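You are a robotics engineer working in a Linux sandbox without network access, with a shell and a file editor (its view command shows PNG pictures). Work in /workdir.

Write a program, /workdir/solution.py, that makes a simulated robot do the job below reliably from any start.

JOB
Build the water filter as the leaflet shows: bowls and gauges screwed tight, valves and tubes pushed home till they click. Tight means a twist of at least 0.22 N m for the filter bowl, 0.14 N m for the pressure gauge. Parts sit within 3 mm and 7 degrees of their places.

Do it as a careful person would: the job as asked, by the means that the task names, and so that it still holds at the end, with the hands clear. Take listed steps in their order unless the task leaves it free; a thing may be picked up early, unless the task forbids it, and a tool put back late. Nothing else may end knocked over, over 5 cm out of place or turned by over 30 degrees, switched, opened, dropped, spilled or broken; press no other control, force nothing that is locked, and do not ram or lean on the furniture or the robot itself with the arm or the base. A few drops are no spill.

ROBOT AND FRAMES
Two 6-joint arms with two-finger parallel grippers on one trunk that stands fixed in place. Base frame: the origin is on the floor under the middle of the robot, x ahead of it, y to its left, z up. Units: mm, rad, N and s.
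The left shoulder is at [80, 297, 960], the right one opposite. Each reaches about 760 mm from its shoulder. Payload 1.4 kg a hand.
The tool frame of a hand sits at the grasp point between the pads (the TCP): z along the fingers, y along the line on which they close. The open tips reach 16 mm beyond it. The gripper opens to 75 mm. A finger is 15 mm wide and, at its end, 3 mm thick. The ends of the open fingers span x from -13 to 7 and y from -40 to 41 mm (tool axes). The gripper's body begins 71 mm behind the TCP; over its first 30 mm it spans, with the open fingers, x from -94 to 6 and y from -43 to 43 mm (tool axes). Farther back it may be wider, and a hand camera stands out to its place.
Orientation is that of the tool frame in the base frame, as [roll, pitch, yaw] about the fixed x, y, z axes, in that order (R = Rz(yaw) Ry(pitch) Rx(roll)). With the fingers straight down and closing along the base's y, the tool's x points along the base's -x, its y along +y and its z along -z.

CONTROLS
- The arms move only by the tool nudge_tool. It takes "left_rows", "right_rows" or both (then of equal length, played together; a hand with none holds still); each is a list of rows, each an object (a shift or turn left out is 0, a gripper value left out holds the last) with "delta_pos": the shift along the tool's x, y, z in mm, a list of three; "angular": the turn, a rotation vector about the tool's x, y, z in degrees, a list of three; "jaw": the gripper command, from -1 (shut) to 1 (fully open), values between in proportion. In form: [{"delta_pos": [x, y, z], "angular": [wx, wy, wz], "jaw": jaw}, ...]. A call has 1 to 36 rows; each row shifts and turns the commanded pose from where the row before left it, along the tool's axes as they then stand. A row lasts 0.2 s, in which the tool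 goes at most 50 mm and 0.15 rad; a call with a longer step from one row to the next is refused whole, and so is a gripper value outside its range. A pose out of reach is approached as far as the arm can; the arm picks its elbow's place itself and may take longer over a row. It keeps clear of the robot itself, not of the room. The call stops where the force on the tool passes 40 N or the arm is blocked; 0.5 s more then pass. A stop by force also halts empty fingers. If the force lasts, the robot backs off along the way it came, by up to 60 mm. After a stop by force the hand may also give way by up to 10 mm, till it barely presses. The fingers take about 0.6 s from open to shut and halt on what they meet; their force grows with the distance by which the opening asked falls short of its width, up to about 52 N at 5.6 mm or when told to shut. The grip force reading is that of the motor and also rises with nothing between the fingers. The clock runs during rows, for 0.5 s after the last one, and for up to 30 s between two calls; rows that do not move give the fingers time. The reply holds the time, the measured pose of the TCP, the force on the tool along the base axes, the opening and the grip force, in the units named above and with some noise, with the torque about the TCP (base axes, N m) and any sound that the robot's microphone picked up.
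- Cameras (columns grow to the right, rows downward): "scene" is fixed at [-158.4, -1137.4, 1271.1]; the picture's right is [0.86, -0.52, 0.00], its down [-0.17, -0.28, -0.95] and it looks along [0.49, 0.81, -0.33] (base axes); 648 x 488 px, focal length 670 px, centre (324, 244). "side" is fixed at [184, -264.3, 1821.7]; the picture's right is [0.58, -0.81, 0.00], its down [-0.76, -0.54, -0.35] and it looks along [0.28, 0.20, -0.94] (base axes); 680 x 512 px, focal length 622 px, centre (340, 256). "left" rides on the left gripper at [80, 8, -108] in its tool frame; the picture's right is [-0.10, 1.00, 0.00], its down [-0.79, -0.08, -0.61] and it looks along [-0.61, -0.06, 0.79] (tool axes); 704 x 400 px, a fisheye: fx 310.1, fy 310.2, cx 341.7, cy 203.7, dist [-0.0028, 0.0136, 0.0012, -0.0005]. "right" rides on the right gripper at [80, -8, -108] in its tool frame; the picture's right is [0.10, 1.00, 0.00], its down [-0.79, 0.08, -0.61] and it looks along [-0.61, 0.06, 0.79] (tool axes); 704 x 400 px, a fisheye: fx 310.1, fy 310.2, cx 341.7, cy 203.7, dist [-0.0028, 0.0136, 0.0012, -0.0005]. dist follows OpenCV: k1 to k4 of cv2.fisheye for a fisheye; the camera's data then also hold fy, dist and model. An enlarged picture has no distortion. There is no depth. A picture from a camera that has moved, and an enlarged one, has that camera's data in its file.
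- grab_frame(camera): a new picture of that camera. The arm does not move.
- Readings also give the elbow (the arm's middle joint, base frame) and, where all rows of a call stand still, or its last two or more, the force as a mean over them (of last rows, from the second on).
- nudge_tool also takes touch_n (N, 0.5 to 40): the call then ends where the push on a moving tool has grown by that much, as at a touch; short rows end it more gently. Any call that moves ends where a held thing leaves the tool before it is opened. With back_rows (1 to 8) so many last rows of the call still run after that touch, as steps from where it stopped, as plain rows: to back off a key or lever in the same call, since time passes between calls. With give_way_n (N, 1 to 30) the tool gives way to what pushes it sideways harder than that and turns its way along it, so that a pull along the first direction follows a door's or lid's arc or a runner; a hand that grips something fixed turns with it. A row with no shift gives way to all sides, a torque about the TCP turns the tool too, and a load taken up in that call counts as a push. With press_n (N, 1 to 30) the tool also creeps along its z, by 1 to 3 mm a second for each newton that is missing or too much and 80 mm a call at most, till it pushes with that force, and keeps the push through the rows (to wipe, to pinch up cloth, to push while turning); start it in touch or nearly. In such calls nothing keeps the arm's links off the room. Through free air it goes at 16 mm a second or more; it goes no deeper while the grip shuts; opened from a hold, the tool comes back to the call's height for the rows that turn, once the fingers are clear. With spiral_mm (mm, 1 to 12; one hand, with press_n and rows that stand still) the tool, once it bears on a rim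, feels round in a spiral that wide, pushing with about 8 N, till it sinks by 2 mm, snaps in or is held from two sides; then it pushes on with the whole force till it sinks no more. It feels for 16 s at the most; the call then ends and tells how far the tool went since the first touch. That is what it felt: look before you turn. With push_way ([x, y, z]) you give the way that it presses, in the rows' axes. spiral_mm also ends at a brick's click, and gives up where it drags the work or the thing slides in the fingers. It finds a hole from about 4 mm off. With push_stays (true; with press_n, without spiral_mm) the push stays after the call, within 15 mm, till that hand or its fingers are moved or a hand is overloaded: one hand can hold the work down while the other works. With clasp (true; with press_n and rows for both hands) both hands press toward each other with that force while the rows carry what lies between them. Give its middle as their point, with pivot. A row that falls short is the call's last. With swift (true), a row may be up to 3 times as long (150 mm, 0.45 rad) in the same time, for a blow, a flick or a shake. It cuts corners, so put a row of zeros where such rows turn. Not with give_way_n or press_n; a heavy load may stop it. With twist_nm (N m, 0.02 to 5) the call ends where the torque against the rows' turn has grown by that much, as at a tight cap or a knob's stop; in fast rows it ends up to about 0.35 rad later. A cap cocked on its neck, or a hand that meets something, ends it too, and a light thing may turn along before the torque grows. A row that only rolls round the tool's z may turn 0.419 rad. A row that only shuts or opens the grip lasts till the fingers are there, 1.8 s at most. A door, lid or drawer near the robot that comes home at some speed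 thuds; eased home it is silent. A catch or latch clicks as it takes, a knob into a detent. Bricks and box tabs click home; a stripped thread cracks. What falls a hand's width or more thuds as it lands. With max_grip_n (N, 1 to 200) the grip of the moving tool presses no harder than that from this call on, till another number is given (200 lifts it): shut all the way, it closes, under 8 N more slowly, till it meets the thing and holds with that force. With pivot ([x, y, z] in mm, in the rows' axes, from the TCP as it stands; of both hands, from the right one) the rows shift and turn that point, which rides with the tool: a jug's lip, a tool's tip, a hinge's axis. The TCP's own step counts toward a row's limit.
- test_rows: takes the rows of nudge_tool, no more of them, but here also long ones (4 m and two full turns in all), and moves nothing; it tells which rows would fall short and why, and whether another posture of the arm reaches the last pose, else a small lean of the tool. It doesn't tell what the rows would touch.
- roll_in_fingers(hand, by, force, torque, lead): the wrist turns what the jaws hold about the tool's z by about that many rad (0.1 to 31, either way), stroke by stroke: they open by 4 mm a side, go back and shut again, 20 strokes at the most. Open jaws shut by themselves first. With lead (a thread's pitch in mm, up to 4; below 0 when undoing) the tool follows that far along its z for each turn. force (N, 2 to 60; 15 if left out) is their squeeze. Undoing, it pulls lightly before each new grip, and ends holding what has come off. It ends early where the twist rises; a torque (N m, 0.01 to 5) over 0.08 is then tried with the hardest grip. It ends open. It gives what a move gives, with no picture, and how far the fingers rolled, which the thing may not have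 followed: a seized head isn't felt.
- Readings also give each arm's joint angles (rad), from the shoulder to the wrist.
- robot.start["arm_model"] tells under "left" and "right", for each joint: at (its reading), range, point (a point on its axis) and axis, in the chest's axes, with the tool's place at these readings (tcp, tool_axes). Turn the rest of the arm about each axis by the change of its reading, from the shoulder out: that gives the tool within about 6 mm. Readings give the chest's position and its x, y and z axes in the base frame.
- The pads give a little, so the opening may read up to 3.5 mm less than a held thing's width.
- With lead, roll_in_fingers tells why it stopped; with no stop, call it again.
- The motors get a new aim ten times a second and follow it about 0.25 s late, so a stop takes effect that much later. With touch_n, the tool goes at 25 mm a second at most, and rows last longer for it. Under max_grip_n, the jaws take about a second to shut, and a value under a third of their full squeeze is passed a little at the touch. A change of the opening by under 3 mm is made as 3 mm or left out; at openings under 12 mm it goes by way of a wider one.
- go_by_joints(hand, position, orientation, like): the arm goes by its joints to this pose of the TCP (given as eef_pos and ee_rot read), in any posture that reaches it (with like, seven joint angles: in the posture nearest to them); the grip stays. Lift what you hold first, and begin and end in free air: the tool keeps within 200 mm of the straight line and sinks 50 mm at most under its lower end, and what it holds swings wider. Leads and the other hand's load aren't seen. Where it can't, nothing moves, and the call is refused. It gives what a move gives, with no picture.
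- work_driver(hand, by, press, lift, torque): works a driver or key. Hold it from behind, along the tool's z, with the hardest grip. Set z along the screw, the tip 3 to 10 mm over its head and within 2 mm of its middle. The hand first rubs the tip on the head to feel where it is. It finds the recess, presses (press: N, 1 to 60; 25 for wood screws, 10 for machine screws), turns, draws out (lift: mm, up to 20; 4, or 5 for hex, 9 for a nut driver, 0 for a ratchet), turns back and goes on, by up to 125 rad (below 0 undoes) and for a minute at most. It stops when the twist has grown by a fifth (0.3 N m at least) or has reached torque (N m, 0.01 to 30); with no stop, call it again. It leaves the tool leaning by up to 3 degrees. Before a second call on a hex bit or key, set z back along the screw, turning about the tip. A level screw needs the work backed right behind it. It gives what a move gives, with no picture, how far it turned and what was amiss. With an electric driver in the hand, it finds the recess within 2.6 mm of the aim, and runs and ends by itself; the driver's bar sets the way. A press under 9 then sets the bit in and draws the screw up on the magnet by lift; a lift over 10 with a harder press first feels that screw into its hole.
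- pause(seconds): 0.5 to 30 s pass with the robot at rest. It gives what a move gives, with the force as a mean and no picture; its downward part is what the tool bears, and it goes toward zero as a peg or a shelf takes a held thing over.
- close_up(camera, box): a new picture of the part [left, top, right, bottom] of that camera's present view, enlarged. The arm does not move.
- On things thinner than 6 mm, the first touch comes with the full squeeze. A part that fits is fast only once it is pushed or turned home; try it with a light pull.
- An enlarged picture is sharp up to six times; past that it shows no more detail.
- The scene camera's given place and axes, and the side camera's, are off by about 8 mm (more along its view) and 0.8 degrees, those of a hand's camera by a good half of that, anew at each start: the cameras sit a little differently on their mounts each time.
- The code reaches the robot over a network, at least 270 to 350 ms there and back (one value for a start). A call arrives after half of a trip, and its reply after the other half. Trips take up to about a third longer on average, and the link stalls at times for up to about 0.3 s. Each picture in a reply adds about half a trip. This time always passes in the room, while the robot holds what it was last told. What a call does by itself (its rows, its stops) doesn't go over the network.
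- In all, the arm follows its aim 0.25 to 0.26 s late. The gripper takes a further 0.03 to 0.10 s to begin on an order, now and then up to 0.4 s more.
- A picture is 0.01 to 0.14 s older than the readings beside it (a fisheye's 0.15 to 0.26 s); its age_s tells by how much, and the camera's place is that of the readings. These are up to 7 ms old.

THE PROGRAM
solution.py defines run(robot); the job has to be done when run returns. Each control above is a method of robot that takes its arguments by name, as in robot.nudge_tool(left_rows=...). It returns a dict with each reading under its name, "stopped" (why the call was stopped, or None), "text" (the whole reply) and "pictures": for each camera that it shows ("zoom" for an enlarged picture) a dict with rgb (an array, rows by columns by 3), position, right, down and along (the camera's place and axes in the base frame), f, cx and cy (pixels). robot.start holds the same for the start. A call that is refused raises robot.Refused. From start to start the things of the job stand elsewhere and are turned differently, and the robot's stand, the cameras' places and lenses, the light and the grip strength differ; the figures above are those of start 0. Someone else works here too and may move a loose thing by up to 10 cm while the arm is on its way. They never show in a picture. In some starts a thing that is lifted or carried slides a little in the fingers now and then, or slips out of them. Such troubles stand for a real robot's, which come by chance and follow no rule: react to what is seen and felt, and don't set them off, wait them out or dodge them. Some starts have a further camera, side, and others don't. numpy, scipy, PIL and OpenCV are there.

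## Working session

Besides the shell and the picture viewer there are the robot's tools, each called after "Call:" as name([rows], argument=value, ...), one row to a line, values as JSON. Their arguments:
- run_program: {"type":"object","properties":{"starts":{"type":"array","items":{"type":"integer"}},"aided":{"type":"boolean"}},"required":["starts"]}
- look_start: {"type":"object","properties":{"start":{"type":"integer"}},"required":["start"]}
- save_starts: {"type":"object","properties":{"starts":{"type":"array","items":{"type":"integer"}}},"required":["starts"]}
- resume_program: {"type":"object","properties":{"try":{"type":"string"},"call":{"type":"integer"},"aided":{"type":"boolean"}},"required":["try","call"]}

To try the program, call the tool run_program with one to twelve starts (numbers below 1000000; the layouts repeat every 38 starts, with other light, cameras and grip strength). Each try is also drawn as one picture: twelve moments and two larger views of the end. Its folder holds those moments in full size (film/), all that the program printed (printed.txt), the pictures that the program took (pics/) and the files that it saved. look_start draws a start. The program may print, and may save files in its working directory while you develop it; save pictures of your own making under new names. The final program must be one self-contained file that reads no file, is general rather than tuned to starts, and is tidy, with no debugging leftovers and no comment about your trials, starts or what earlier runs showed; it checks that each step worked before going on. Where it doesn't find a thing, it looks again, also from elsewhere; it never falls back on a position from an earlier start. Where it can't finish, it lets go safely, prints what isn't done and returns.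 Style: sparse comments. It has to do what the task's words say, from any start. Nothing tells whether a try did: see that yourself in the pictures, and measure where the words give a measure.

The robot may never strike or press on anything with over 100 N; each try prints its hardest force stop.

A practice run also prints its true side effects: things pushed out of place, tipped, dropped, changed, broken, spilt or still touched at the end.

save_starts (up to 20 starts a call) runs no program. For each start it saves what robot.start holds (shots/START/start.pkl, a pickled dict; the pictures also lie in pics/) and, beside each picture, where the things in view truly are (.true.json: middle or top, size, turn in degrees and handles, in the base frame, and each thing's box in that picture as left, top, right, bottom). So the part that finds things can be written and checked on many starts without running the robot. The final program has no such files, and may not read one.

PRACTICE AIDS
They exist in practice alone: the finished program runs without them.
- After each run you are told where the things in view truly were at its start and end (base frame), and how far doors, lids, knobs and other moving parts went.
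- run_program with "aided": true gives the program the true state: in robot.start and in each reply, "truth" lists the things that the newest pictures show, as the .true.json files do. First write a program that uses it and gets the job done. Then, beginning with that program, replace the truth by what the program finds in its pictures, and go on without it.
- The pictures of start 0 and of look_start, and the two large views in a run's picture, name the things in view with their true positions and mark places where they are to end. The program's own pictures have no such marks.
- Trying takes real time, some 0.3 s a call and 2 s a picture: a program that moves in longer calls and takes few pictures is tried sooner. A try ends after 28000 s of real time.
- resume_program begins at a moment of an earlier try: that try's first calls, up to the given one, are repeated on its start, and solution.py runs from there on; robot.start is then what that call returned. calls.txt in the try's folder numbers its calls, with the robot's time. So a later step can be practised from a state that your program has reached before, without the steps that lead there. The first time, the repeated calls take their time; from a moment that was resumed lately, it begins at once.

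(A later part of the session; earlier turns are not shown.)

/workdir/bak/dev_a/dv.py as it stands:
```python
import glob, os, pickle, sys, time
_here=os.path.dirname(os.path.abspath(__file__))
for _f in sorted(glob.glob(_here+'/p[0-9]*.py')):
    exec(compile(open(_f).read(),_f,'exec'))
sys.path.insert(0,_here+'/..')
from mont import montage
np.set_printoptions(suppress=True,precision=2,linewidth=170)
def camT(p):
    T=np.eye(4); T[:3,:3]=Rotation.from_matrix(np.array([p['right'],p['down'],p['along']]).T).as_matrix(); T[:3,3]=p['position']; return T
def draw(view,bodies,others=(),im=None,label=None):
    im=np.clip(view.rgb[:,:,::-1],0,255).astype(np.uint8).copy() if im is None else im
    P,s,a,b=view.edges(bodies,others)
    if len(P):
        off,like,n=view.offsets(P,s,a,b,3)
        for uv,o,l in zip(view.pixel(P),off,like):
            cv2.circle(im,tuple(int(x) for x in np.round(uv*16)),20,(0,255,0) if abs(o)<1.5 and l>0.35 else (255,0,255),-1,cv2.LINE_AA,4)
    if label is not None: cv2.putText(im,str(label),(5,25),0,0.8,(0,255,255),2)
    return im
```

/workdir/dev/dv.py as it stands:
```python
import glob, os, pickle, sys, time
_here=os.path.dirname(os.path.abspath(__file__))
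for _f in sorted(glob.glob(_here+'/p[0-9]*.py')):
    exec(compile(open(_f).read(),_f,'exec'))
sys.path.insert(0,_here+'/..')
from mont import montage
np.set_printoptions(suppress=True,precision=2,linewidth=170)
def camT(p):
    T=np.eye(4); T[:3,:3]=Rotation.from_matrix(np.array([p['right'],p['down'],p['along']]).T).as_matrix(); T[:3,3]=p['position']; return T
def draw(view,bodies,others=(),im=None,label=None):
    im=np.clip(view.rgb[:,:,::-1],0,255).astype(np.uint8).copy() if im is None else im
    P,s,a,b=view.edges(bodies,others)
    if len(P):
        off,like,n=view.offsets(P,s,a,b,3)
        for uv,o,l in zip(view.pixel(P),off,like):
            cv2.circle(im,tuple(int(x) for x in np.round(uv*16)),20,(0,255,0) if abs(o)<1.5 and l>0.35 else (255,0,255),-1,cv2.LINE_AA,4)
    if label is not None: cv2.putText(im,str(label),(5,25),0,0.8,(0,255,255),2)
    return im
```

```bash
cd /workdir/dev; wc -l *.py *.sh; cat hooks.py
```

```text
    21 a1.py
    23 ba0.py
    19 ba1.py
    10 ba2.py
    21 c1.py
    18 dv.py
     7 e1.py
    36 e2.py
    23 e3.py
    27 ev.py
     8 f1.py
    27 f2.py
    12 f3.py
    11 f4.py
    42 g3.py
    11 g4.py
    25 g5.py
    32 geo.py
    19 gm.py
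    18 gm2.py
    10 gm3.py
    10 gm4.py
   215 hooks.py
    12 k1.py
    38 kc.py
    35 kc2.py
    15 kc_fn.py
    76 kin0.py
   103 p0_base.py
   342 p1_vision.py
    55 p2_kin.py
   153 p3_things.py
   239 p4_arm.py
   336 p5_bench.py
   177 p6_plan.py
   144 p7_hand.py
   223 p8_job.py
    38 pl1.py
    16 pl2.py
     6 pl3.py
    12 pl4.py
     6 pl5.py
    28 pl6.py
     5 q1.py
    18 r1.py
    14 r2.py
    10 rec.py
    22 show.py
     4 sub.py
    10 sv.py
     7 sv2.py
     8 sv3.py
     6 sv4.py
    24 t1.py
    11 v1.py
    22 v2.py
    12 wb.py
    10 yaws.py
     2 build.sh
     7 devsol.sh
     3 lg.sh
  2894 total
import dv, os, time, pickle, functools
from dv import *
class S: out=None; n=0; calls=0; t0=time.time(); sim=0; truth=None; M=None; pic=None; fits=[]; quiet=False; lastview=None; bench=None
def say(*a): print(f'[{S.calls:4d} {time.time()-S.t0:5.0f}s]',*a,flush=True,file=S.out)
def d6(d): return (np.asarray(d)/[1,1,1,DEG,DEG,DEG]).round(1)
S.known=[]; S.active=None
def watch():
    if S.M is None or S.bench is None: return
    p=S.active; here=None
    if p is not None:
        a=next((a for a in S.bench.arms if a.load and a.load[0] is p),None)
        here=apply(a.T@a.load[1] if a else p.T if p.T is not None else p.home,p.middle)
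    for t in S.truth:
        c=np.array(t['centre'])-S.M
        old=min((k for k in S.known if k[0]==t['name']),key=lambda k:norm(k[1]-c),default=None)
        if old is not None and norm(old[1]-c)>30: old=None
        if here is not None and p.kind.name in t['name'] and norm(c-here)<35:
            S.known=[k for k in S.known if k is not old]; continue
        if old is None: S.known.append([t['name'],c,t['yaw'],t.get('tilt',0)]); continue
        dy=(t['yaw']-old[2]+180)%360-180
        if norm(old[1]-c)>1.9 or abs(dy)>1.5 or abs(t.get('tilt',0)-old[3])>2:
            say('   NUDGED',t['name'],old[1],'by',c-old[1],'yaw',dy,'tilt',t.get('tilt')); old[1:]=c,t['yaw'],t.get('tilt',0)
class Spy:
    def __init__(s,robot):
        S.out=open('log.txt','a'); s.r=robot; s.start=robot.start; s.Refused=robot.Refused; os.makedirs('rec',exist_ok=True); s.took(robot.start)
    def took(s,r):
        if 'truth' in r:
            S.truth=r['truth']
            g=[t['centre'] for t in r['truth'] if 'gasket' in t['name']]
            if S.M is None and len(g)==3: S.M=np.mean(g,0)*[1,1,0]+[150,0,740]
            watch()
    def __getattr__(s,name):
        def call(**kw):
            r=getattr(s.r,name)(**kw); S.calls+=1; s.took(r)
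            if r.get('stopped'): say('   STOP',name,str(r['stopped'])[:200])
            snd=[l for l in r.get('text','').splitlines() if l and not l.startswith(('left','right','time','chest','stop')) and name!='close_up']
            if snd: say('   TEXT',snd,{k:v for k,v in r.items() if not k.startswith(('left','right','time','chest','text','pictures','truth','stopped'))})
            S.last=r
            if name=='close_up': S.pic=r['pictures']['zoom']
            return r
        return call
@(lambda f:(setattr(Arm,'play',(lambda old:lambda *a,**k:f(old,*a,**k))(Arm.play)),f)[1])
def _trace(old,a,path,gap=None,free=True,**k):
    T0=a.T
    try: return old(a,path,gap,free,**k)
    finally:
        T=a.T; G=a.frames(path[-1])[-1]; b=S.bench; who=sys._getframe(2).f_code.co_name
        fr=sys._getframe(2); names=[]
        while fr and len(names)<3:
            if '/p' in fr.f_code.co_filename[-20:]: names.append(fr.f_code.co_name)
            fr=fr.f_back
        room=clearance(*a.balls(a.q[None]),b.bodies(S.active),-10)[0] if b else 0
        with open('trace.txt','a') as f: print(S.calls,a.name[0],'<'.join(names),len(path),'at',T[:3,3].round(1),'moved',d6(between(T0,T)),'short',d6(between(T,G)),rel(a),'room %.1f'%room,'q',a.q.round(2),file=f)
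def flush():
    if S.lastview is None: return
    v,meta=S.lastview; S.lastview=None
    meta['fits']=S.fits; S.fits=[]; meta['T1']=v.T; meta['balance']=v.balance
    pickle.dump(meta,open(f'rec/{meta["n"]:04d}.pkl','wb'))
def hook(cls,name):
    def deco(f):
        old=getattr(cls,name); setattr(cls,name,lambda *a,**k: f(old,*a,**k)); return f
    return deco
@hook(Arm,'look')
def _(old,arm,*a,**k):
    flush(); v=old(arm,*a,**k); p=S.pic
    S.lastview=v,dict(n=S.calls,pic={k:x for k,x in p.items() if k!='rgb'},jpg=cv2.imencode('.jpg',p['rgb'][:,:,::-1],[cv2.IMWRITE_JPEG_QUALITY,96,cv2.IMWRITE_JPEG_SAMPLING_FACTOR,cv2.IMWRITE_JPEG_SAMPLING_FACTOR_444])[1],
        T0=v.T,hand=arm.name,tool=arm.T,gap=arm.gap,truth=S.truth,M=S.M,q=arm.q,x=arm.x,P=arm.P,parts=[(q.kind.name,q.T,q.fitted) for q in S.bench.parts] if S.bench else None)
    return v
@hook(View,'fit')
def _(old,v,bodies,others,pivot,prior,*a,**k):
    F=old(v,bodies,others,pivot,prior,*a,**k)
    P,s,pa,pb=v.edges([b.at(motion(F.step,pivot)@b.T) for b in bodies],others)
    name=next((k.name for k in KINDS if k.solids is bodies[0].solids),'manifold' if bodies[0].solids is MANIFOLD.solids else 'other')
    if len(P):
        off,like,n=v.offsets(P,s,pa,pb,3); S.fits.append((name,F.share,F.count,v.pixel(P).astype(np.float32),(abs(off)<1.3+v.f/1500)&(like>0.35)))
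    if not S.quiet: say(f'      fit {name} share {F.share:.2f} n {F.count} step',d6(F.step),'sd',d6(np.sqrt(np.diag(prior))),f'f {v.f:.0f}')
    return F
KINDS=[GASKET,BOWL,GAUGE,*CARTRIDGES,*VALVES,*TUBES]
def compare(part):
    if S.truth is None or S.M is None or part.T is None: return ''
    c=apply(part.T,[0,0,part.kind.height/2]); ts=[t for t in S.truth if part.kind.name in t['name']]
    if not ts: return 'no truth'
    t=min(ts,key=lambda t:norm(np.array(t['centre'])-S.M-c))
    return f"err {(c-(np.array(t['centre'])-S.M)).round(1)} yaw {np.arctan2(part.T[1,2],part.T[0,2])/DEG:.0f}/{t['yaw']} tilt {np.arccos(np.clip(part.T[2,2],-1,1))/DEG:.1f}/{t['tilt']}"
@hook(Bench,'see')
def _(old,b,arm,view,part,*a,**k):
    r=old(b,arm,view,part,*a,**k); say('   see',part.kind.name,r,(part.centre.round(1),compare(part)) if r else ''); return r
@hook(Bench,'__init__')
def _(old,b,*a): old(b,*a); S.bench=b
@hook(Bench,'route')
def _(old,b,*a):
    t=time.time(); r=old(b,*a)
    if time.time()-t>0.5 or len(r)>1: say('   route',len(r),f'{time.time()-t:.1f}s')
    return r
def state(arm): return ' '.join(f'{n} {(arm.x[s]/([1,1,1,DEG,DEG,DEG] if n in("base","mount") else DEG)).round(2)}' for n,s in dict(base=BASE,off=OFFSET,sag=SAG,lash=LASH,mount=MOUNT).items())
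import io
REG=[*KINDS,*[k.solids for k in KINDS],*[k.hull for k in KINDS],MANIFOLD,LEAFLET.solids,LEAFLET.hull,RACK.solids,HOLDER.solids]
def save(b):
    class P(pickle.Pickler):
        def persistent_id(s,o):
            if isinstance(o,Spy): return -1
            return next((i for i,r in enumerate(REG) if r is o),None) if isinstance(o,(list,Body)) else None
    for a in b.arms: a.reply={k:v for k,v in a.reply.items() if k!='pictures'}
    with open(f'state{S.calls:04d}.pkl','wb') as f: P(f).dump((b,S.calls,S.M))
def restore(path,robot=None):
    class U(pickle.Unpickler):
        def persistent_load(s,i): return robot if i==-1 else REG[i]
    b,S.calls,S.M=U(open(path,'rb')).load(); S.bench=b
    for p in b.parts:
        Body.__init__(p,p.kind.solids,p.T,p.kind.hull)
        if not hasattr(p,'home'): p.home=p.kind.rests[0]
    if not hasattr(b,'surveyed'):
        b.surveyed=True; b.steps=steps()
        for a in b.arms: a.clicks=0
        for st in b.steps:
            for s in st: s.part=next((p for p in b.parts if p.fitted and p.kind is s.kind and norm(p.T[:3,3]-s.T[:3,3])<9),None)
    return b

def resume(robot,run):
    spy=Spy(robot); b=restore(run if run.endswith('.pkl') else sorted(glob.glob(f'/workdir/runs/{run}*/state*.pkl'))[-1],spy)
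    b.__class__=globals().get('Job',Hands); return b
def rel(arm):
    r=arm.reply; n=arm.name
    return f"F {np.round(r[n+'_contact_force'],1)} M {np.round(r[n+'_torque'],2)} gap {r[n+'_finger_gap']:.1f} grip {r[n+'_grasp_force']:.1f}"
def held(arm):
    p,G=arm.load; T=arm.T@G; q=Part(p.kind); q.T=T
    return f'held at {T[:3,3].round(1)} lean {(T[:2,2]/DEG).round(1)} '+compare(q)
def snap(arm,points):
    v=arm.look(points); return v

@hook(Arm,'grip')
def _(old,arm,*a,**k):
    r=old(arm,*a,**k); say('   grip',rel(arm)); return r
@hook(Arm,'settle')
def _(old,arm,goal,tol=1.0,point=(0,0,0),*a,**k):
    n=S.calls; r=old(arm,goal,tol,point,*a,**k)
    if S.calls>n and not S.quiet: say(f'      settle {S.calls-n} calls tol {tol} left',d6(between(arm.T@shift(*point),goal@shift(*point))))
    return r
@hook(Hands,'see_held')
def _(old,b,arm,*a,**k):
    r=old(b,arm,*a,**k); say('   see_held',r,held(arm)); return r

def truth_of(b,arm,part):
    if S.truth is None: return ''
    c=part.centre if part.T is not None else apply(arm.T@arm.load[1],part.middle)
    ts=[t for t in S.truth if part.kind.name in t['name']]
    if not ts: return 'no truth'
    t=min(ts,key=lambda t:norm(np.array(t['centre'])-S.M-c)); return f"TRUE {np.array(t['centre'])-S.M} yaw {t['yaw']} tilt {t['tilt']}"

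def old_state(b):
    for a in b.arms: a.x[2]+=1.0
    for p in b.parts:
        if p.T is not None: p.T=shift(z=1.0)@p.T
@hook(Planner,'plan')
def _(old,p,seat):
    t=time.time(); m=old(p,seat); k=p.kind
    say(f'plan {k.name} at {p.part.centre.round()} c{m.cost:.1f} {m.arm.name} h{k.levels[m.grip]:.0f} t{k.tilts[m.grip]/DEG:.0f} {m.take*15}>{m.put*15}','seat' if m.last else f'rest {m.goal[:3,3].round()} {m.goal[2,2]:.0f}',f'{time.time()-t:.1f}s'); return m
@hook(Arm,'hover')
def _(old,arm,point,goal,tol):
    n=S.calls; r=old(arm,point,goal,tol); d=apply(arm.T,point)-goal
    if tol<1 or S.calls-n>4: say(f'   hover {S.calls-n} calls tol {tol} left',d.round(1),f'el {arm.q[2]:.2f}')
    return r
@hook(Hands,'lower')
def _(old,b,arm,goal,h,*a):
    r=old(b,arm,goal,h,*a); say(f'   lower to {h:.1f} got',(b.held(arm)[:3,3]-goal[:3,3]).round(1),rel(arm)); return r
@hook(Arm,'twist')
def _(old,arm,*a):
    r=old(arm,*a); say(f'   twist {r:.2f}',rel(arm)); return r
@hook(Job,'check')
def _(old,b,arm,seat,part):
    r=old(b,arm,seat,part); q=Part(part.kind); q.T=seat.T
    say('check',part.kind.name,r,None if part.T is None else d6(between(seat.T,part.T)),truth_of(b,arm,q),'want',apply(seat.T,[0,0,part.kind.height/2])); return r
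@hook(Job,'fill')
def _(old,b,seat):
    try: return old(b,seat)
    finally: save(b)
def feet(name):
    return [(np.round(np.array(t['centre'][:2])-S.M[:2]).tolist(),t['foot_top_z'][0]-740,t['yaw'],t['tilt']) for t in S.truth if name in t['name'] and t['foot_top_z'][0]>760 and np.hypot(*(np.array(t['centre'][:2])-S.M[:2]))<200]

@hook(Job,'push')
def _(old,b,arm,f):
    r=old(b,arm,f); say('   push',f,'z %.1f'%b.held(arm)[2,3],rel(arm)); return r
@hook(Job,'attempt')
def _(old,b,work,*a):
    def w(*a):
        try: return work(*a)
        except Exception as t: say('TROUBLE',type(t).__name__,t); raise
    r=old(b,w,*a)
    if not r: save(b)
    return r
@hook(Job,'find_furniture')
def _(old,b):
    old(b); b.surveyed=True; say('surveyed; lost',[p.kind.name for p in b.lost()]); save(b)
@hook(Hands,'put_down')
def _(old,b,arm,T):
    p=arm.load[0]; old(b,arm,T); say('put',p.kind.name,p.centre.round(1)); save(b)
@hook(Job,'enter')
def _(old,b,arm,seat,goal):
    n=S.calls; save(b); old(b,arm,seat,goal); say('entered',seat.kind.name,S.calls-n,'calls')
def carry_on(b):
    try:
        for step in b.steps:
            for _, seat in itertools.product(range(5), step):
                if not seat.part: b.attempt(b.fill, seat)
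            if not all(seat.part for seat in step): break
        b.attempt(b.park); say('LEFT',[s.kind.name for st in b.steps for s in st if not s.part])
    finally: flush()
def whole(robot):
    S.quiet=True
    try: dv.run(Spy(robot)); say('LEFT',[s.kind.name for st in S.bench.steps for s in st if not s.part])
    finally: flush()

@hook(Hands,'take')
def _(old,b,arm,part,*a):
    S.active=part; return old(b,arm,part,*a)
```

```bash
cd /workdir/dev; cat p0_base.py p1_vision.py p2_kin.py
```

```text
"""Builds the water filter: gaskets, cartridges, bowls, gauges, valves, tubes. Units are mm, rad and N."""
import collections
import contextlib
import copy
import functools
import itertools

import cv2
import numpy as np
from scipy.spatial import ConvexHull
from scipy.spatial.transform import Rotation

DEG = np.pi / 180
X, Y, Z = np.eye(3)
BENCH_X, BENCH_Y = (-255, 295), (-550, 550)


class Trouble(Exception):
    """A step did not work out; the caller looks again and retries."""


# ---------------------------------------------------------------- poses

def unit(v):
    v = np.asarray(v, float)
    return v / np.maximum(np.linalg.norm(v, axis=-1, keepdims=True), 1e-12)


def norm(v):
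    return np.linalg.norm(v, axis=-1)


def wrap(a):
    return (a + np.pi) % (2 * np.pi) - np.pi


def shift(x=0.0, y=0.0, z=0.0):
    p = np.stack(np.broadcast_arrays(x, y, z), -1)
    T = np.tile(np.eye(4), p.shape[:-1] + (1, 1))
    T[..., :3, 3] = p
    return T


def turn(axis, a):
    a = np.asarray(a, float)
    i, j = (axis + 1) % 3, (axis + 2) % 3
    T = np.tile(np.eye(4), a.shape + (1, 1))
    T[..., i, i] = T[..., j, j] = np.cos(a)
    T[..., j, i], T[..., i, j] = np.sin(a), -np.sin(a)
    return T


def rx(a):
    return turn(0, a)


def ry(a):
    return turn(1, a)


def rz(a):
    return turn(2, a)


def inv(T):
    return np.linalg.inv(T)


def apply(T, p):
    return np.asarray(p, float) @ np.swapaxes(T[..., :3, :3], -1, -2) + (T[:3, 3] if T.ndim == 2 else T[..., None, :3, 3])


def motion(d, pivot=(0, 0, 0)):
    """The pose change of a shift d[:3] and a rotation vector d[3:] about the pivot."""
    T = np.tile(np.eye(4), d.shape[:-1] + (1, 1))
    T[..., :3, :3] = Rotation.from_rotvec(d[..., 3:]).as_matrix()
    T[..., :3, 3] = d[..., :3] + pivot - T[..., :3, :3] @ pivot
    return T


def between(A, B):
    """Shift and rotation vector, in outer axes, that take pose A to pose B."""
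    turned = Rotation.from_matrix(B[..., :3, :3] @ np.swapaxes(A[..., :3, :3], -1, -2))
    return np.concatenate([B[..., :3, 3] - A[..., :3, 3], turned.as_rotvec()], -1)


def moved(T, d):
    return motion(np.asarray(d, float), T[:3, 3]) @ T


def spread(mm, deg, axes=None):
    """Covariance of a pose change, from standard deviations along the given axes."""
    S = np.diag(np.r_[np.broadcast_to(mm, 3), np.broadcast_to(deg, 3) * DEG] ** 2.0)
    if axes is None:
        return S
    B = np.kron(np.eye(2), axes[:3, :3])
    return B @ S @ B.T


def grid(*axes):
    return [a.ravel() for a in np.meshgrid(*axes, indexing='ij')]


# ---------------------------------------------------------------- shapes

# log(red / green), log(blue / green), log(brightness)
PAINT = {k: np.array(v) for k, v in dict(
    white=(0, 0, 5.25), steel=(0, 0.02, 4.6), grey=(-0.01, 0.04, 4.9), dark=(0, 0, 3.5), bench=(0.2, -0.23, 4.55),
    wood=(0.16, -0.27, 4.9), blue=(-0.25, 0.45, 4.15), azure=(-0.42, 0.6, 4.35), red=(1.05, -0.15, 4.1),
    rubber=(0.82, -0.17, 4.4), green=(-0.66, -0.48, 3.9), copper=(0.53, -0.57, 4.25), brass=(0.2, -0.61, 4.6),
    glass=(-0.04, 0.08, 4.35), case=(0.12, -0.19, 4.2), nut=(0.36, -0.95, 3.9),
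    paper=(0.03, -0.04, 4.8), any=(0.08, -0.09, 4.6)).items()}
WEIGHT, SHADE, FAINT = np.array([1, 1, 0.25], np.float32), (0.1, -0.05), 0.2


class Rod:
    """A cylinder or ring along z; seen tells how plainly its edges show."""

    def __init__(self, r, z0, z1, paint, at=(0, 0), bore=0.0, seen=1):
        self.r, self.z0, self.z1, self.bore, self.seen = r, z0, z1, bore, seen
        self.at, self.paint = np.array([*at, 0.0]), PAINT[paint]
        self.middle, self.radius = self.at + Z * (z0 + z1) / 2, np.hypot(r, (z1 - z0) / 2)

    def hit(self, eye, rays):
        o = eye - self.at
        a = rays[:, 0] ** 2 + rays[:, 1] ** 2 + 1e-12
        mid = -(rays[:, :2] @ o[:2]) / a
        miss = o[:2] @ o[:2] - a * mid ** 2
        half = np.sqrt(np.maximum(self.r ** 2 - miss, 0) / a)
        ends = (np.array([[self.z0], [self.z1]]) - o[2]) / (rays[:, 2] + 1e-12)
        near, far = np.maximum(mid - half, ends.min(0)), np.minimum(mid + half, ends.max(0))
        if self.bore:
            half = np.sqrt(np.maximum(self.bore ** 2 - miss, 0) / a)
            near = np.where(abs(near - mid) < half, mid + half, near)
        return np.where((near < far) & (near > 0), near, np.inf)

    def outline(self, eye, step):
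        """Points on edges that may show, with their tangents and outward directions."""
        parts = []
        for r, side in ((self.r, 1), (self.bore, -1)):
            if r:
                a = np.linspace(0, 2 * np.pi, int(np.clip(6.3 * r / step, 16, 72)), endpoint=False)
                out = np.c_[np.cos(a), np.sin(a), 0 * a]
                parts += [np.c_[self.at + r * out + z * Z, np.cross(Z, out), side * out] for z in (self.z0, self.z1)]
        o, length = eye - self.at, self.z1 - self.z0
        if norm(o[:2]) > self.r and length > 3:
            n = int(np.clip(length / step, 4, 30))
            z = self.z0 + (np.arange(n)[:, None] + 0.5) / n * length
            for side in (1, -1):
                a = np.arctan2(o[1], o[0]) + side * np.arccos(self.r / norm(o[:2]))
                out = np.array([np.cos(a), np.sin(a), 0])
                parts.append(np.c_[self.at + self.r * out + z * Z, np.tile(np.r_[Z, out], (n, 1))])
        return np.vstack(parts)

    def gap(self, p):
        a = np.hypot(p[..., 0] - self.at[0], p[..., 1] - self.at[1]) - self.r
        b = np.maximum(self.z0 - p[..., 2], p[..., 2] - self.z1)
        return np.hypot(np.maximum(a, 0), np.maximum(b, 0)) + np.minimum(np.maximum(a, b), 0)


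class Block:
    """A convex solid given by its corners."""

    def __init__(self, corners, paint, seen=1):
        c = self.corners = np.array(corners, float)
        hull = ConvexHull(c)
        self.planes = np.unique(hull.equations.round(5), axis=0)
        self.paint, self.seen, self.edges = PAINT[paint], seen, []
        self.middle = c.mean(0)
        self.radius = norm(c - self.middle).max()
        for i, others in enumerate(hull.neighbors):
            for k, j in enumerate(others):
                m, n = hull.equations[[i, j], :3]
                if i < j and m @ n < 0.9999:
                    self.edges.append((*c[np.delete(hull.simplices[i], k)], m, n))

    def hit(self, eye, rays):
        rate = rays @ self.planes[:, :3].T + 1e-12
        t = -(self.planes @ np.r_[eye, 1]) / rate
        near, far = np.where(rate < 0, t, -np.inf).max(1), np.where(rate > 0, t, np.inf).min(1)
        return np.where((near < far) & (near > 0), near, np.inf)

    def outline(self, eye, step):
        parts = [np.zeros((0, 9))]
        for a, b, m, n in self.edges:
            if ((eye - a) @ m) * ((eye - a) @ n) < 0:
                k = int(np.clip(norm(b - a) / step, 2, 40))
                u = (np.arange(k)[:, None] + 0.5) / k
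                parts.append(np.c_[a + u * (b - a), np.tile(np.r_[unit(b - a), m + n], (k, 1))])
        return np.vstack(parts)

    def gap(self, p):
        return (p @ self.planes[:, :3].T + self.planes[:, 3]).max(-1)


def box(x, y, z, paint, seen=1):
    return Block(list(itertools.product(x, y, z)), paint, seen)


class Body:
    """Solids that share one pose; the hull is what must not be touched."""

    def __init__(self, solids, T=None, hull=None):
        self.solids, self.T, self.hull = solids, T, hull or solids
        self.middle = np.mean([s.middle for s in self.hull], 0)
        self.radius = max(norm(s.middle - self.middle) + s.radius for s in self.hull)

    def at(self, T):
        return Body(self.solids, T, self.hull)

    @property
    def centre(self):
        return apply(self.T, self.middle)

    def gap(self, points):
        p = apply(inv(self.T), points)
        return np.min([s.gap(p) for s in self.hull], 0)


def cast(eye, rays, bodies, ground='bench'):
    """Distance and paint of what each ray meets first, and whether it passes through glass."""
    depth = np.where(rays[:, 2] < 0, (-5 - eye[2]) / np.minimum(rays[:, 2], -1e-6), 1e6)
    end = eye + rays * depth[:, None]
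    inside = (end[:, :1] > BENCH_X[0]) & (end[:, :1] < BENCH_X[1]) & (abs(end[:, 1:2]) < BENCH_Y[1])
    paint, glass, depth = np.where(inside, PAINT[ground], PAINT['any']), np.full(len(rays), np.inf), depth + 30
    for body in bodies:
        v = body.centre - eye
        some = np.flatnonzero(v @ v - (rays @ v) ** 2 < body.radius ** 2)
        if len(some):
            o, d = apply(inv(body.T), eye), rays[some] @ body.T[:3, :3]
            for solid in body.solids:
                t = solid.hit(o, d)
                if solid.paint is PAINT['glass']:
                    glass[some] = np.minimum(glass[some], t)
                else:
                    nearer = t < depth[some]
                    depth[some[nearer]], paint[some[nearer]] = t[nearer], solid.paint
    return depth, paint, glass < depth


# ---------------------------------------------------------------- seeing

def tint(rgb):
    v = np.log(rgb + np.float32(8))
    return np.stack([v[..., 0] - v[..., 1], v[..., 2] - v[..., 1], (v[..., 0] + v[..., 1] + v[..., 2]) / 3], -1)


def sample(image, uv):
    uv = np.ascontiguousarray(uv, np.float32)
    return cv2.remap(image, uv, None, cv2.INTER_LINEAR, borderMode=cv2.BORDER_REPLICATE)


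def hue_miss(seen, paint):
    """Squared distance of tints from a paint, whose colour may fade in the shade."""
    a, b = (seen[..., k] - paint[..., k] for k in (0, 1))
    u, v = (SHADE[k] - paint[..., k] for k in (0, 1))
    fade = np.clip((a * u + b * v) / (u * u + v * v), 0, np.clip(paint[..., 2] - seen[..., 2], 0, 0.65))
    return (a - fade * u) ** 2 + (b - fade * v) ** 2


def likeness(inner, outer, paint, behind):
    """How well (0 to 1) the tints on both sides of an edge fit the expected ones."""
    want, got = ((paint - behind) * WEIGHT).astype(np.float32), (inner - outer) * WEIGHT
    along = np.einsum('...i,...i->...', got, want)
    size = np.sqrt(np.einsum('...i,...i->...', got, got)) + 1e-6
    full, slack = norm(want), (0.14 + 0.3 * norm(paint[..., :2])) ** 2
    # between like paints any step will do
    way = np.where(full < FAINT, 0.7, np.clip(along / (full * size + 1e-9), 0, 1))
    return way * np.minimum(size / (0.55 * np.maximum(full, 0.06)), 1) * np.exp(-hue_miss(inner, paint) / (2 * slack))


def closeness(seen, paint):
    """How well (0 to 1) tints suit a paint."""
    slack = 0.09 + 0.25 * norm(paint[..., :2])
    return np.exp(-hue_miss(seen, paint) / (2 * slack ** 2) - (seen[..., 2] - paint[..., 2]) ** 2 / 0.9).astype(np.float32)


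class Fit:
    """A pose change about a pivot, the share and number of edge points that agree, and its information."""

    def __init__(self, step=np.zeros(6), share=0.0, count=0, info=np.zeros((6, 6)), pull=np.zeros(6)):
        self.step, self.share, self.count, self.info, self.pull = step, share, count, info, pull
        self.strain = step @ (pull - info @ step)


class View:
    """An undistorted picture and the pose of its camera."""

    def __init__(self, picture, T, balance=1.0, ground='bench'):
        self.ground, self.contrast = ground, FAINT
        self.f, self.centre, self.T = picture['f'], np.array([picture['cx'], picture['cy']]), T
        self.rgb, self.balance = cv2.GaussianBlur(picture['rgb'].astype(np.float32), (0, 0), 0.8), 1.0
        self.size = np.array(self.rgb.shape[1::-1])
        self.recolour(balance)

    def recolour(self, gains):
        self.rgb, self.balance = self.rgb * np.float32(gains), self.balance * gains
        self.tint = tint(self.rgb)

    def pixel(self, points):
        p = apply(inv(self.T), points)
        return self.centre + self.f * p[..., :2] / np.maximum(p[..., 2:], 1.0)

    def shows(self, uv, border=4):
        return np.all((uv > border) & (uv < self.size - 1 - border), -1)

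    def rays(self, uv):
        d = (np.asarray(uv, float) - self.centre) / self.f
        return unit(np.concatenate([d, np.ones_like(d[..., :1])], -1) @ self.T[:3, :3].T)

    def on_level(self, uv, z):
        d = self.rays(uv)
        return self.T[:3, 3] + d * (z - self.T[2, 3]) / np.minimum(d[..., 2:], -1e-3)

    def edges(self, bodies, others, spacing=6):
        """The bodies' visible edges: points, outward directions, their paint and the paint behind."""
        eye, rows = self.T[:3, 3], [np.zeros((0, 13))]
        for body in bodies:
            o, R = apply(inv(body.T), eye), body.T[:3, :3]
            for solid in body.solids:
                if solid.seen:
                    e = solid.outline(o, spacing * norm(o - solid.middle) / self.f)
                    rows.append(np.c_[apply(body.T, e[:, :3]), e[:, 3:6] @ R.T, e[:, 6:] @ R.T,
                                      np.tile([*solid.paint, solid.seen], (len(e), 1))])
        rows = np.vstack(rows)
        points, tangent, out, paint, seen = np.split(rows[self.shows(self.pixel(rows[:, :3]))], [3, 6, 9, 12], 1)
        far = norm(points - eye)
        side = unit(np.cross(points - eye, tangent))
        side *= np.sign(np.sum(side * out, 1))[:, None]
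        beside = points + side * np.maximum(0.5, 1.5 * far / self.f)[:, None]
        rays = unit(np.vstack([beside, points - 0.002 * side]) - eye)
        depth, behind, veiled = cast(eye, rays, [*bodies, *others], self.ground)
        depth, behind, veiled = depth.reshape(2, -1), behind[:len(points)], veiled.reshape(2, -1, 1)
        behind = np.where(veiled[0], 0.3 * behind + 0.7 * PAINT['glass'], behind)
        keep = (depth[0] > far - 4) & (depth[1] > far - 3) & ~veiled[1, :, 0] & (norm((paint - behind) * WEIGHT * seen) > self.contrast)
        return points[keep], side[keep], paint[keep], behind[keep]

    def flow(self, points, pivot):
        """Pixel motion of points for small pose changes about the pivot."""
        R = self.T[:3, :3]
        p = (points - self.T[:3, 3]) @ R
        A = (R.T[:2] - p[:, :2, None] / p[:, 2, None, None] * R.T[2]) * (self.f / p[:, 2, None, None])
        return np.concatenate([A, np.cross((points - pivot)[:, None], A)], 2)

    def match(self, uv, normal, paint, behind, width):
        inner, outer = sample(self.tint, uv - width * normal), sample(self.tint, uv + width * normal)
        return likeness(inner, outer, paint, behind) * self.shows(uv, 1)

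    def search(self, bodies, others, pivot, prior):
        """A coarse pose change, found by sampling the prior and narrowing down."""
        points, side, paint, behind = self.edges(bodies, others)
        if len(points) < 10:
            return np.zeros(6)
        rng = np.random.default_rng(0)
        some = rng.permutation(len(points))[:160]
        points, side, paint, behind = points[some], side[some], paint[some], behind[some]
        uv, J = self.pixel(points), self.flow(points, pivot)
        normal = unit(self.pixel(points + 0.1 * side) - uv)
        root = np.linalg.cholesky(prior + 1e-12 * np.eye(6))
        reach = np.sqrt(np.mean(np.sum((J @ root) ** 2, 2)))
        best, scale, count = np.zeros((1, 6)), 1.2, 2500
        while True:
            tries = np.vstack([best, best[rng.integers(len(best), size=count)]
                               + scale * rng.standard_normal((count, 6)) @ root.T])
            at = uv + (tries @ J.reshape(-1, 6).T).reshape(len(tries), -1, 2)
            score = self.match(at, normal, paint, behind, np.clip(0.4 * reach * scale, 2.5, 10)).mean(1)
            score -= 0.002 * np.sum(np.linalg.solve(root, tries.T) ** 2, 0)
            best, scale, count = tries[np.argsort(-score)[:12]], scale * 0.55, 600
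            if reach * scale < 1.5:
                return best[0]

    def offsets(self, points, side, paint, behind, reach):
        """How far (pixels, outward) the picture's edges lie from the expected ones, and how alike they are."""
        uv = self.pixel(points)
        normal = unit(self.pixel(points + 0.1 * side) - uv)
        s = np.arange(-reach - 4, reach + 4.1)
        line, along = uv[:, None] + s[:, None] * normal[:, None], normal[:, None, ::-1] * [1, -1]
        rgb = sum(sample(self.rgb, line + k * along) for k in (-1, 0, 1)) / 3
        t = tint(rgb)
        like = likeness(t[:, 1:-7], t[:, 7:-1], paint[:, None], behind[:, None])
        slope = rgb[:, 2:] - rgb[:, :-2]
        sharp = norm((t[:, 5:-3] - t[:, 3:-5]) * WEIGHT)
        k = np.argmax(like ** 2 * np.sqrt(sharp) * np.exp(-0.5 * (s[4:-4] / reach) ** 2), 1)
        i = np.arange(len(k))
        near = k[:, None] + np.arange(7)
        rise = np.einsum('nkc,nc->nk', slope[i[:, None], near], rgb[i, k + 7] - rgb[i, k + 1])
        rise = np.maximum(rise - 0.35 * rise.max(1, keepdims=True), 0) + 1e-9
        return np.sum(rise * s[near + 1], 1) / rise.sum(1), like[i, k], normal

    def agreement(self, body, others):
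        """How many of the body's edge points should show, and how many do."""
        edges = self.edges([body], others, 3)
        if len(edges[0]) == 0:
            return 0, 0.0
        off, like, _ = self.offsets(*edges, 4)
        return len(off), np.sum(np.minimum(2 * like, 1) * np.exp(-off ** 2 / 6))

    def cover(self, body, others):
        """What share of the body is in view, and how well the colours there suit it."""
        eye, u = self.T[:3, 3], np.linspace(-1, 1, 44)
        ahead = unit(body.centre - eye)
        side = unit(np.cross(ahead, self.T[:3, 1]))
        points = body.centre + body.radius * np.c_[*grid(u, u)] @ [side, np.cross(ahead, side)]
        rays, uv = unit(points - eye), self.pixel(points)
        (own, paint, glass), bare = cast(eye, rays, [body]), cast(eye, rays, [])[0]
        depth, _, veiled = cast(eye, rays, others)
        whole = (own < bare) & ~glass
        shown = whole & (own < depth + 3) & ~veiled & self.shows(uv)
        if shown.sum() < 10:
            return 0.0, 0.0
        return shown.sum() / whole.sum(), np.minimum(1.5 * closeness(sample(self.tint, uv[None, shown])[0], paint[shown]), 1).mean()

    def unexplained(self, bodies):
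        """Where (0 to 1) the picture shows something else than these bodies."""
        seen = self.tint[2::4, 2::4]
        v, u = grid(*(2 + 4.0 * np.arange(n) for n in seen.shape[:2]))
        eye, rays = self.T[:3, 3], self.rays(np.c_[u, v])
        depth, paint, _ = cast(eye, rays, bodies)
        known = (depth < cast(eye, rays, [])[0]) * np.minimum(2 * closeness(seen.reshape(-1, 3), paint), 1)
        return cv2.resize(1 - cv2.dilate(known.reshape(seen.shape[:2]), np.ones((3, 3))), tuple(self.size))

    def fit(self, bodies, others, pivot, prior):
        """The common pose change that lays the bodies' edges onto the picture's."""
        d = self.search(bodies, others, pivot, prior)
        stiff = inv(prior + 1e-12 * np.eye(6))
        for reach in (9, 6, 4, 3):
            change = motion(d, pivot)
            points, side, paint, behind = self.edges([b.at(change @ b.T) for b in bodies], others)
            if len(points) < 10:
                return Fit()
            off, like, normal = self.offsets(points, side, paint, behind, reach)
            J = np.einsum('ni,nij->nj', normal, self.flow(points, pivot + d[:3]))
            step, swell = np.zeros(6), 0.0
            for soft in np.maximum(reach * np.array([0.6, 0.4, 0.25, 0.2]), 0.7):
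                w = (like > 0.25) * like / (1 + ((off - J @ step - swell) / soft) ** 2) ** 2 / 2.0
                # all edges may also seem a little swollen or shrunk
                share = w / (w.sum() + 1 / 0.3 ** 2)
                A = w[:, None] * J - np.outer(share, w @ J)
                step = np.linalg.solve(A.T @ J + stiff, A.T @ off - stiff @ d)
                swell = share @ (off - J @ step)
            d = d + step
        good = (abs(off - J @ step - swell) < 1.3 + 0.2 * self.f / norm(points - self.T[:3, 3])) & (like > 0.35)
        return Fit(d, good.mean(), int(good.sum()), A.T @ J, (A.T @ J + stiff) @ d)


# ---------------------------------------------------------------- arm geometry

UPPER, FORE, BEND, WRIST, SHOULDER = 264.0, 252.3, 0.2403, 74.0, 20.0
TOOL = np.array([44.0, 0, 166.4])
LOW = np.array([-1.75, -1.5, 0.33, -1.536, -1.53, -2.059])
HIGH = np.array([1.75, 2.0, 3.0, 1.536, 1.53, 2.059])
AXES = np.array([Z, Y, Y, Y, -X, -Z])
MASSES = [(1, 1.47, (0, 0, 130)), (2, 0.98, (0, 0, 125)), (3, 0.47, (-40, 0, 60)), (4, 0.37, (0, 0, 35)), (5, 0.7, (0, 0, 80))]


def chain(base, q):
    """The six joint frames and the tool frame."""
    q = np.moveaxis(np.asarray(q, float), -1, 0)
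    links = [rz(q[0]), shift(SHOULDER) @ ry(q[1]), shift(z=UPPER) @ ry(q[2] - BEND), shift(z=FORE) @ ry(q[3] + BEND),
             shift(z=WRIST) @ rx(-q[4]), rz(-q[5]), shift(*TOOL)]
    return list(itertools.accumulate(links, np.matmul, initial=base))[1:]


def solve(base, T):
    """Joint angles for tool poses; out of reach, those of the stretched arm."""
    T = inv(base) @ T
    w = T[..., :3, 3] - T[..., :3, :3] @ TOOL
    q0 = np.arctan2(w[..., 1], w[..., 0])
    R = rz(-q0) @ T
    pitch = np.arctan2(R[..., 0, 2], R[..., 2, 2]) % (2 * np.pi)
    r, z = norm(w[..., :2]) - SHOULDER - WRIST * np.sin(pitch), w[..., 2] - WRIST * np.cos(pitch)
    elbow = np.arccos(np.clip((r * r + z * z - UPPER ** 2 - FORE ** 2) / (2 * UPPER * FORE), -1, 1))
    q1 = np.arctan2(r, z) - np.arctan2(FORE * np.sin(elbow), UPPER + FORE * np.cos(elbow))
    return np.stack([q0, q1, elbow + BEND, pitch - q1 - elbow - BEND, np.arcsin(np.clip(R[..., 1, 2], -1, 1)),
                     np.arctan2(-R[..., 1, 0], R[..., 1, 1])], -1)


def slack(q):
    """How far the joints are from their limits."""
    return np.minimum(q - LOW, HIGH - q).min(-1)


def weight_torques(frames):
    return np.array([sum(9.81e-3 * m * np.cross(apply(frames[k], c) - F[:3, 3], -Z) @ F[:3, :3] @ AXES[j]
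                         for k, m, c in MASSES if k >= j) for j, F in enumerate(frames[:6])])


def aim(heading, tilt, spin=0.0):
    """A tool orientation: fingers down, then tilted toward the heading with the camera underneath."""
    return rz(heading) @ ry(np.pi - tilt) @ rz(spin)


def camera_mount(side):
    along = unit([-80, -8 * side, 104])
    right = unit(np.array([-0.0985 * side, 1, 0]) - along * (along @ [-0.0985 * side, 1, 0]))
    T = shift(80, 8 * side, -108)
    T[:3, :3] = np.c_[right, np.cross(along, right), along]
    return T
```

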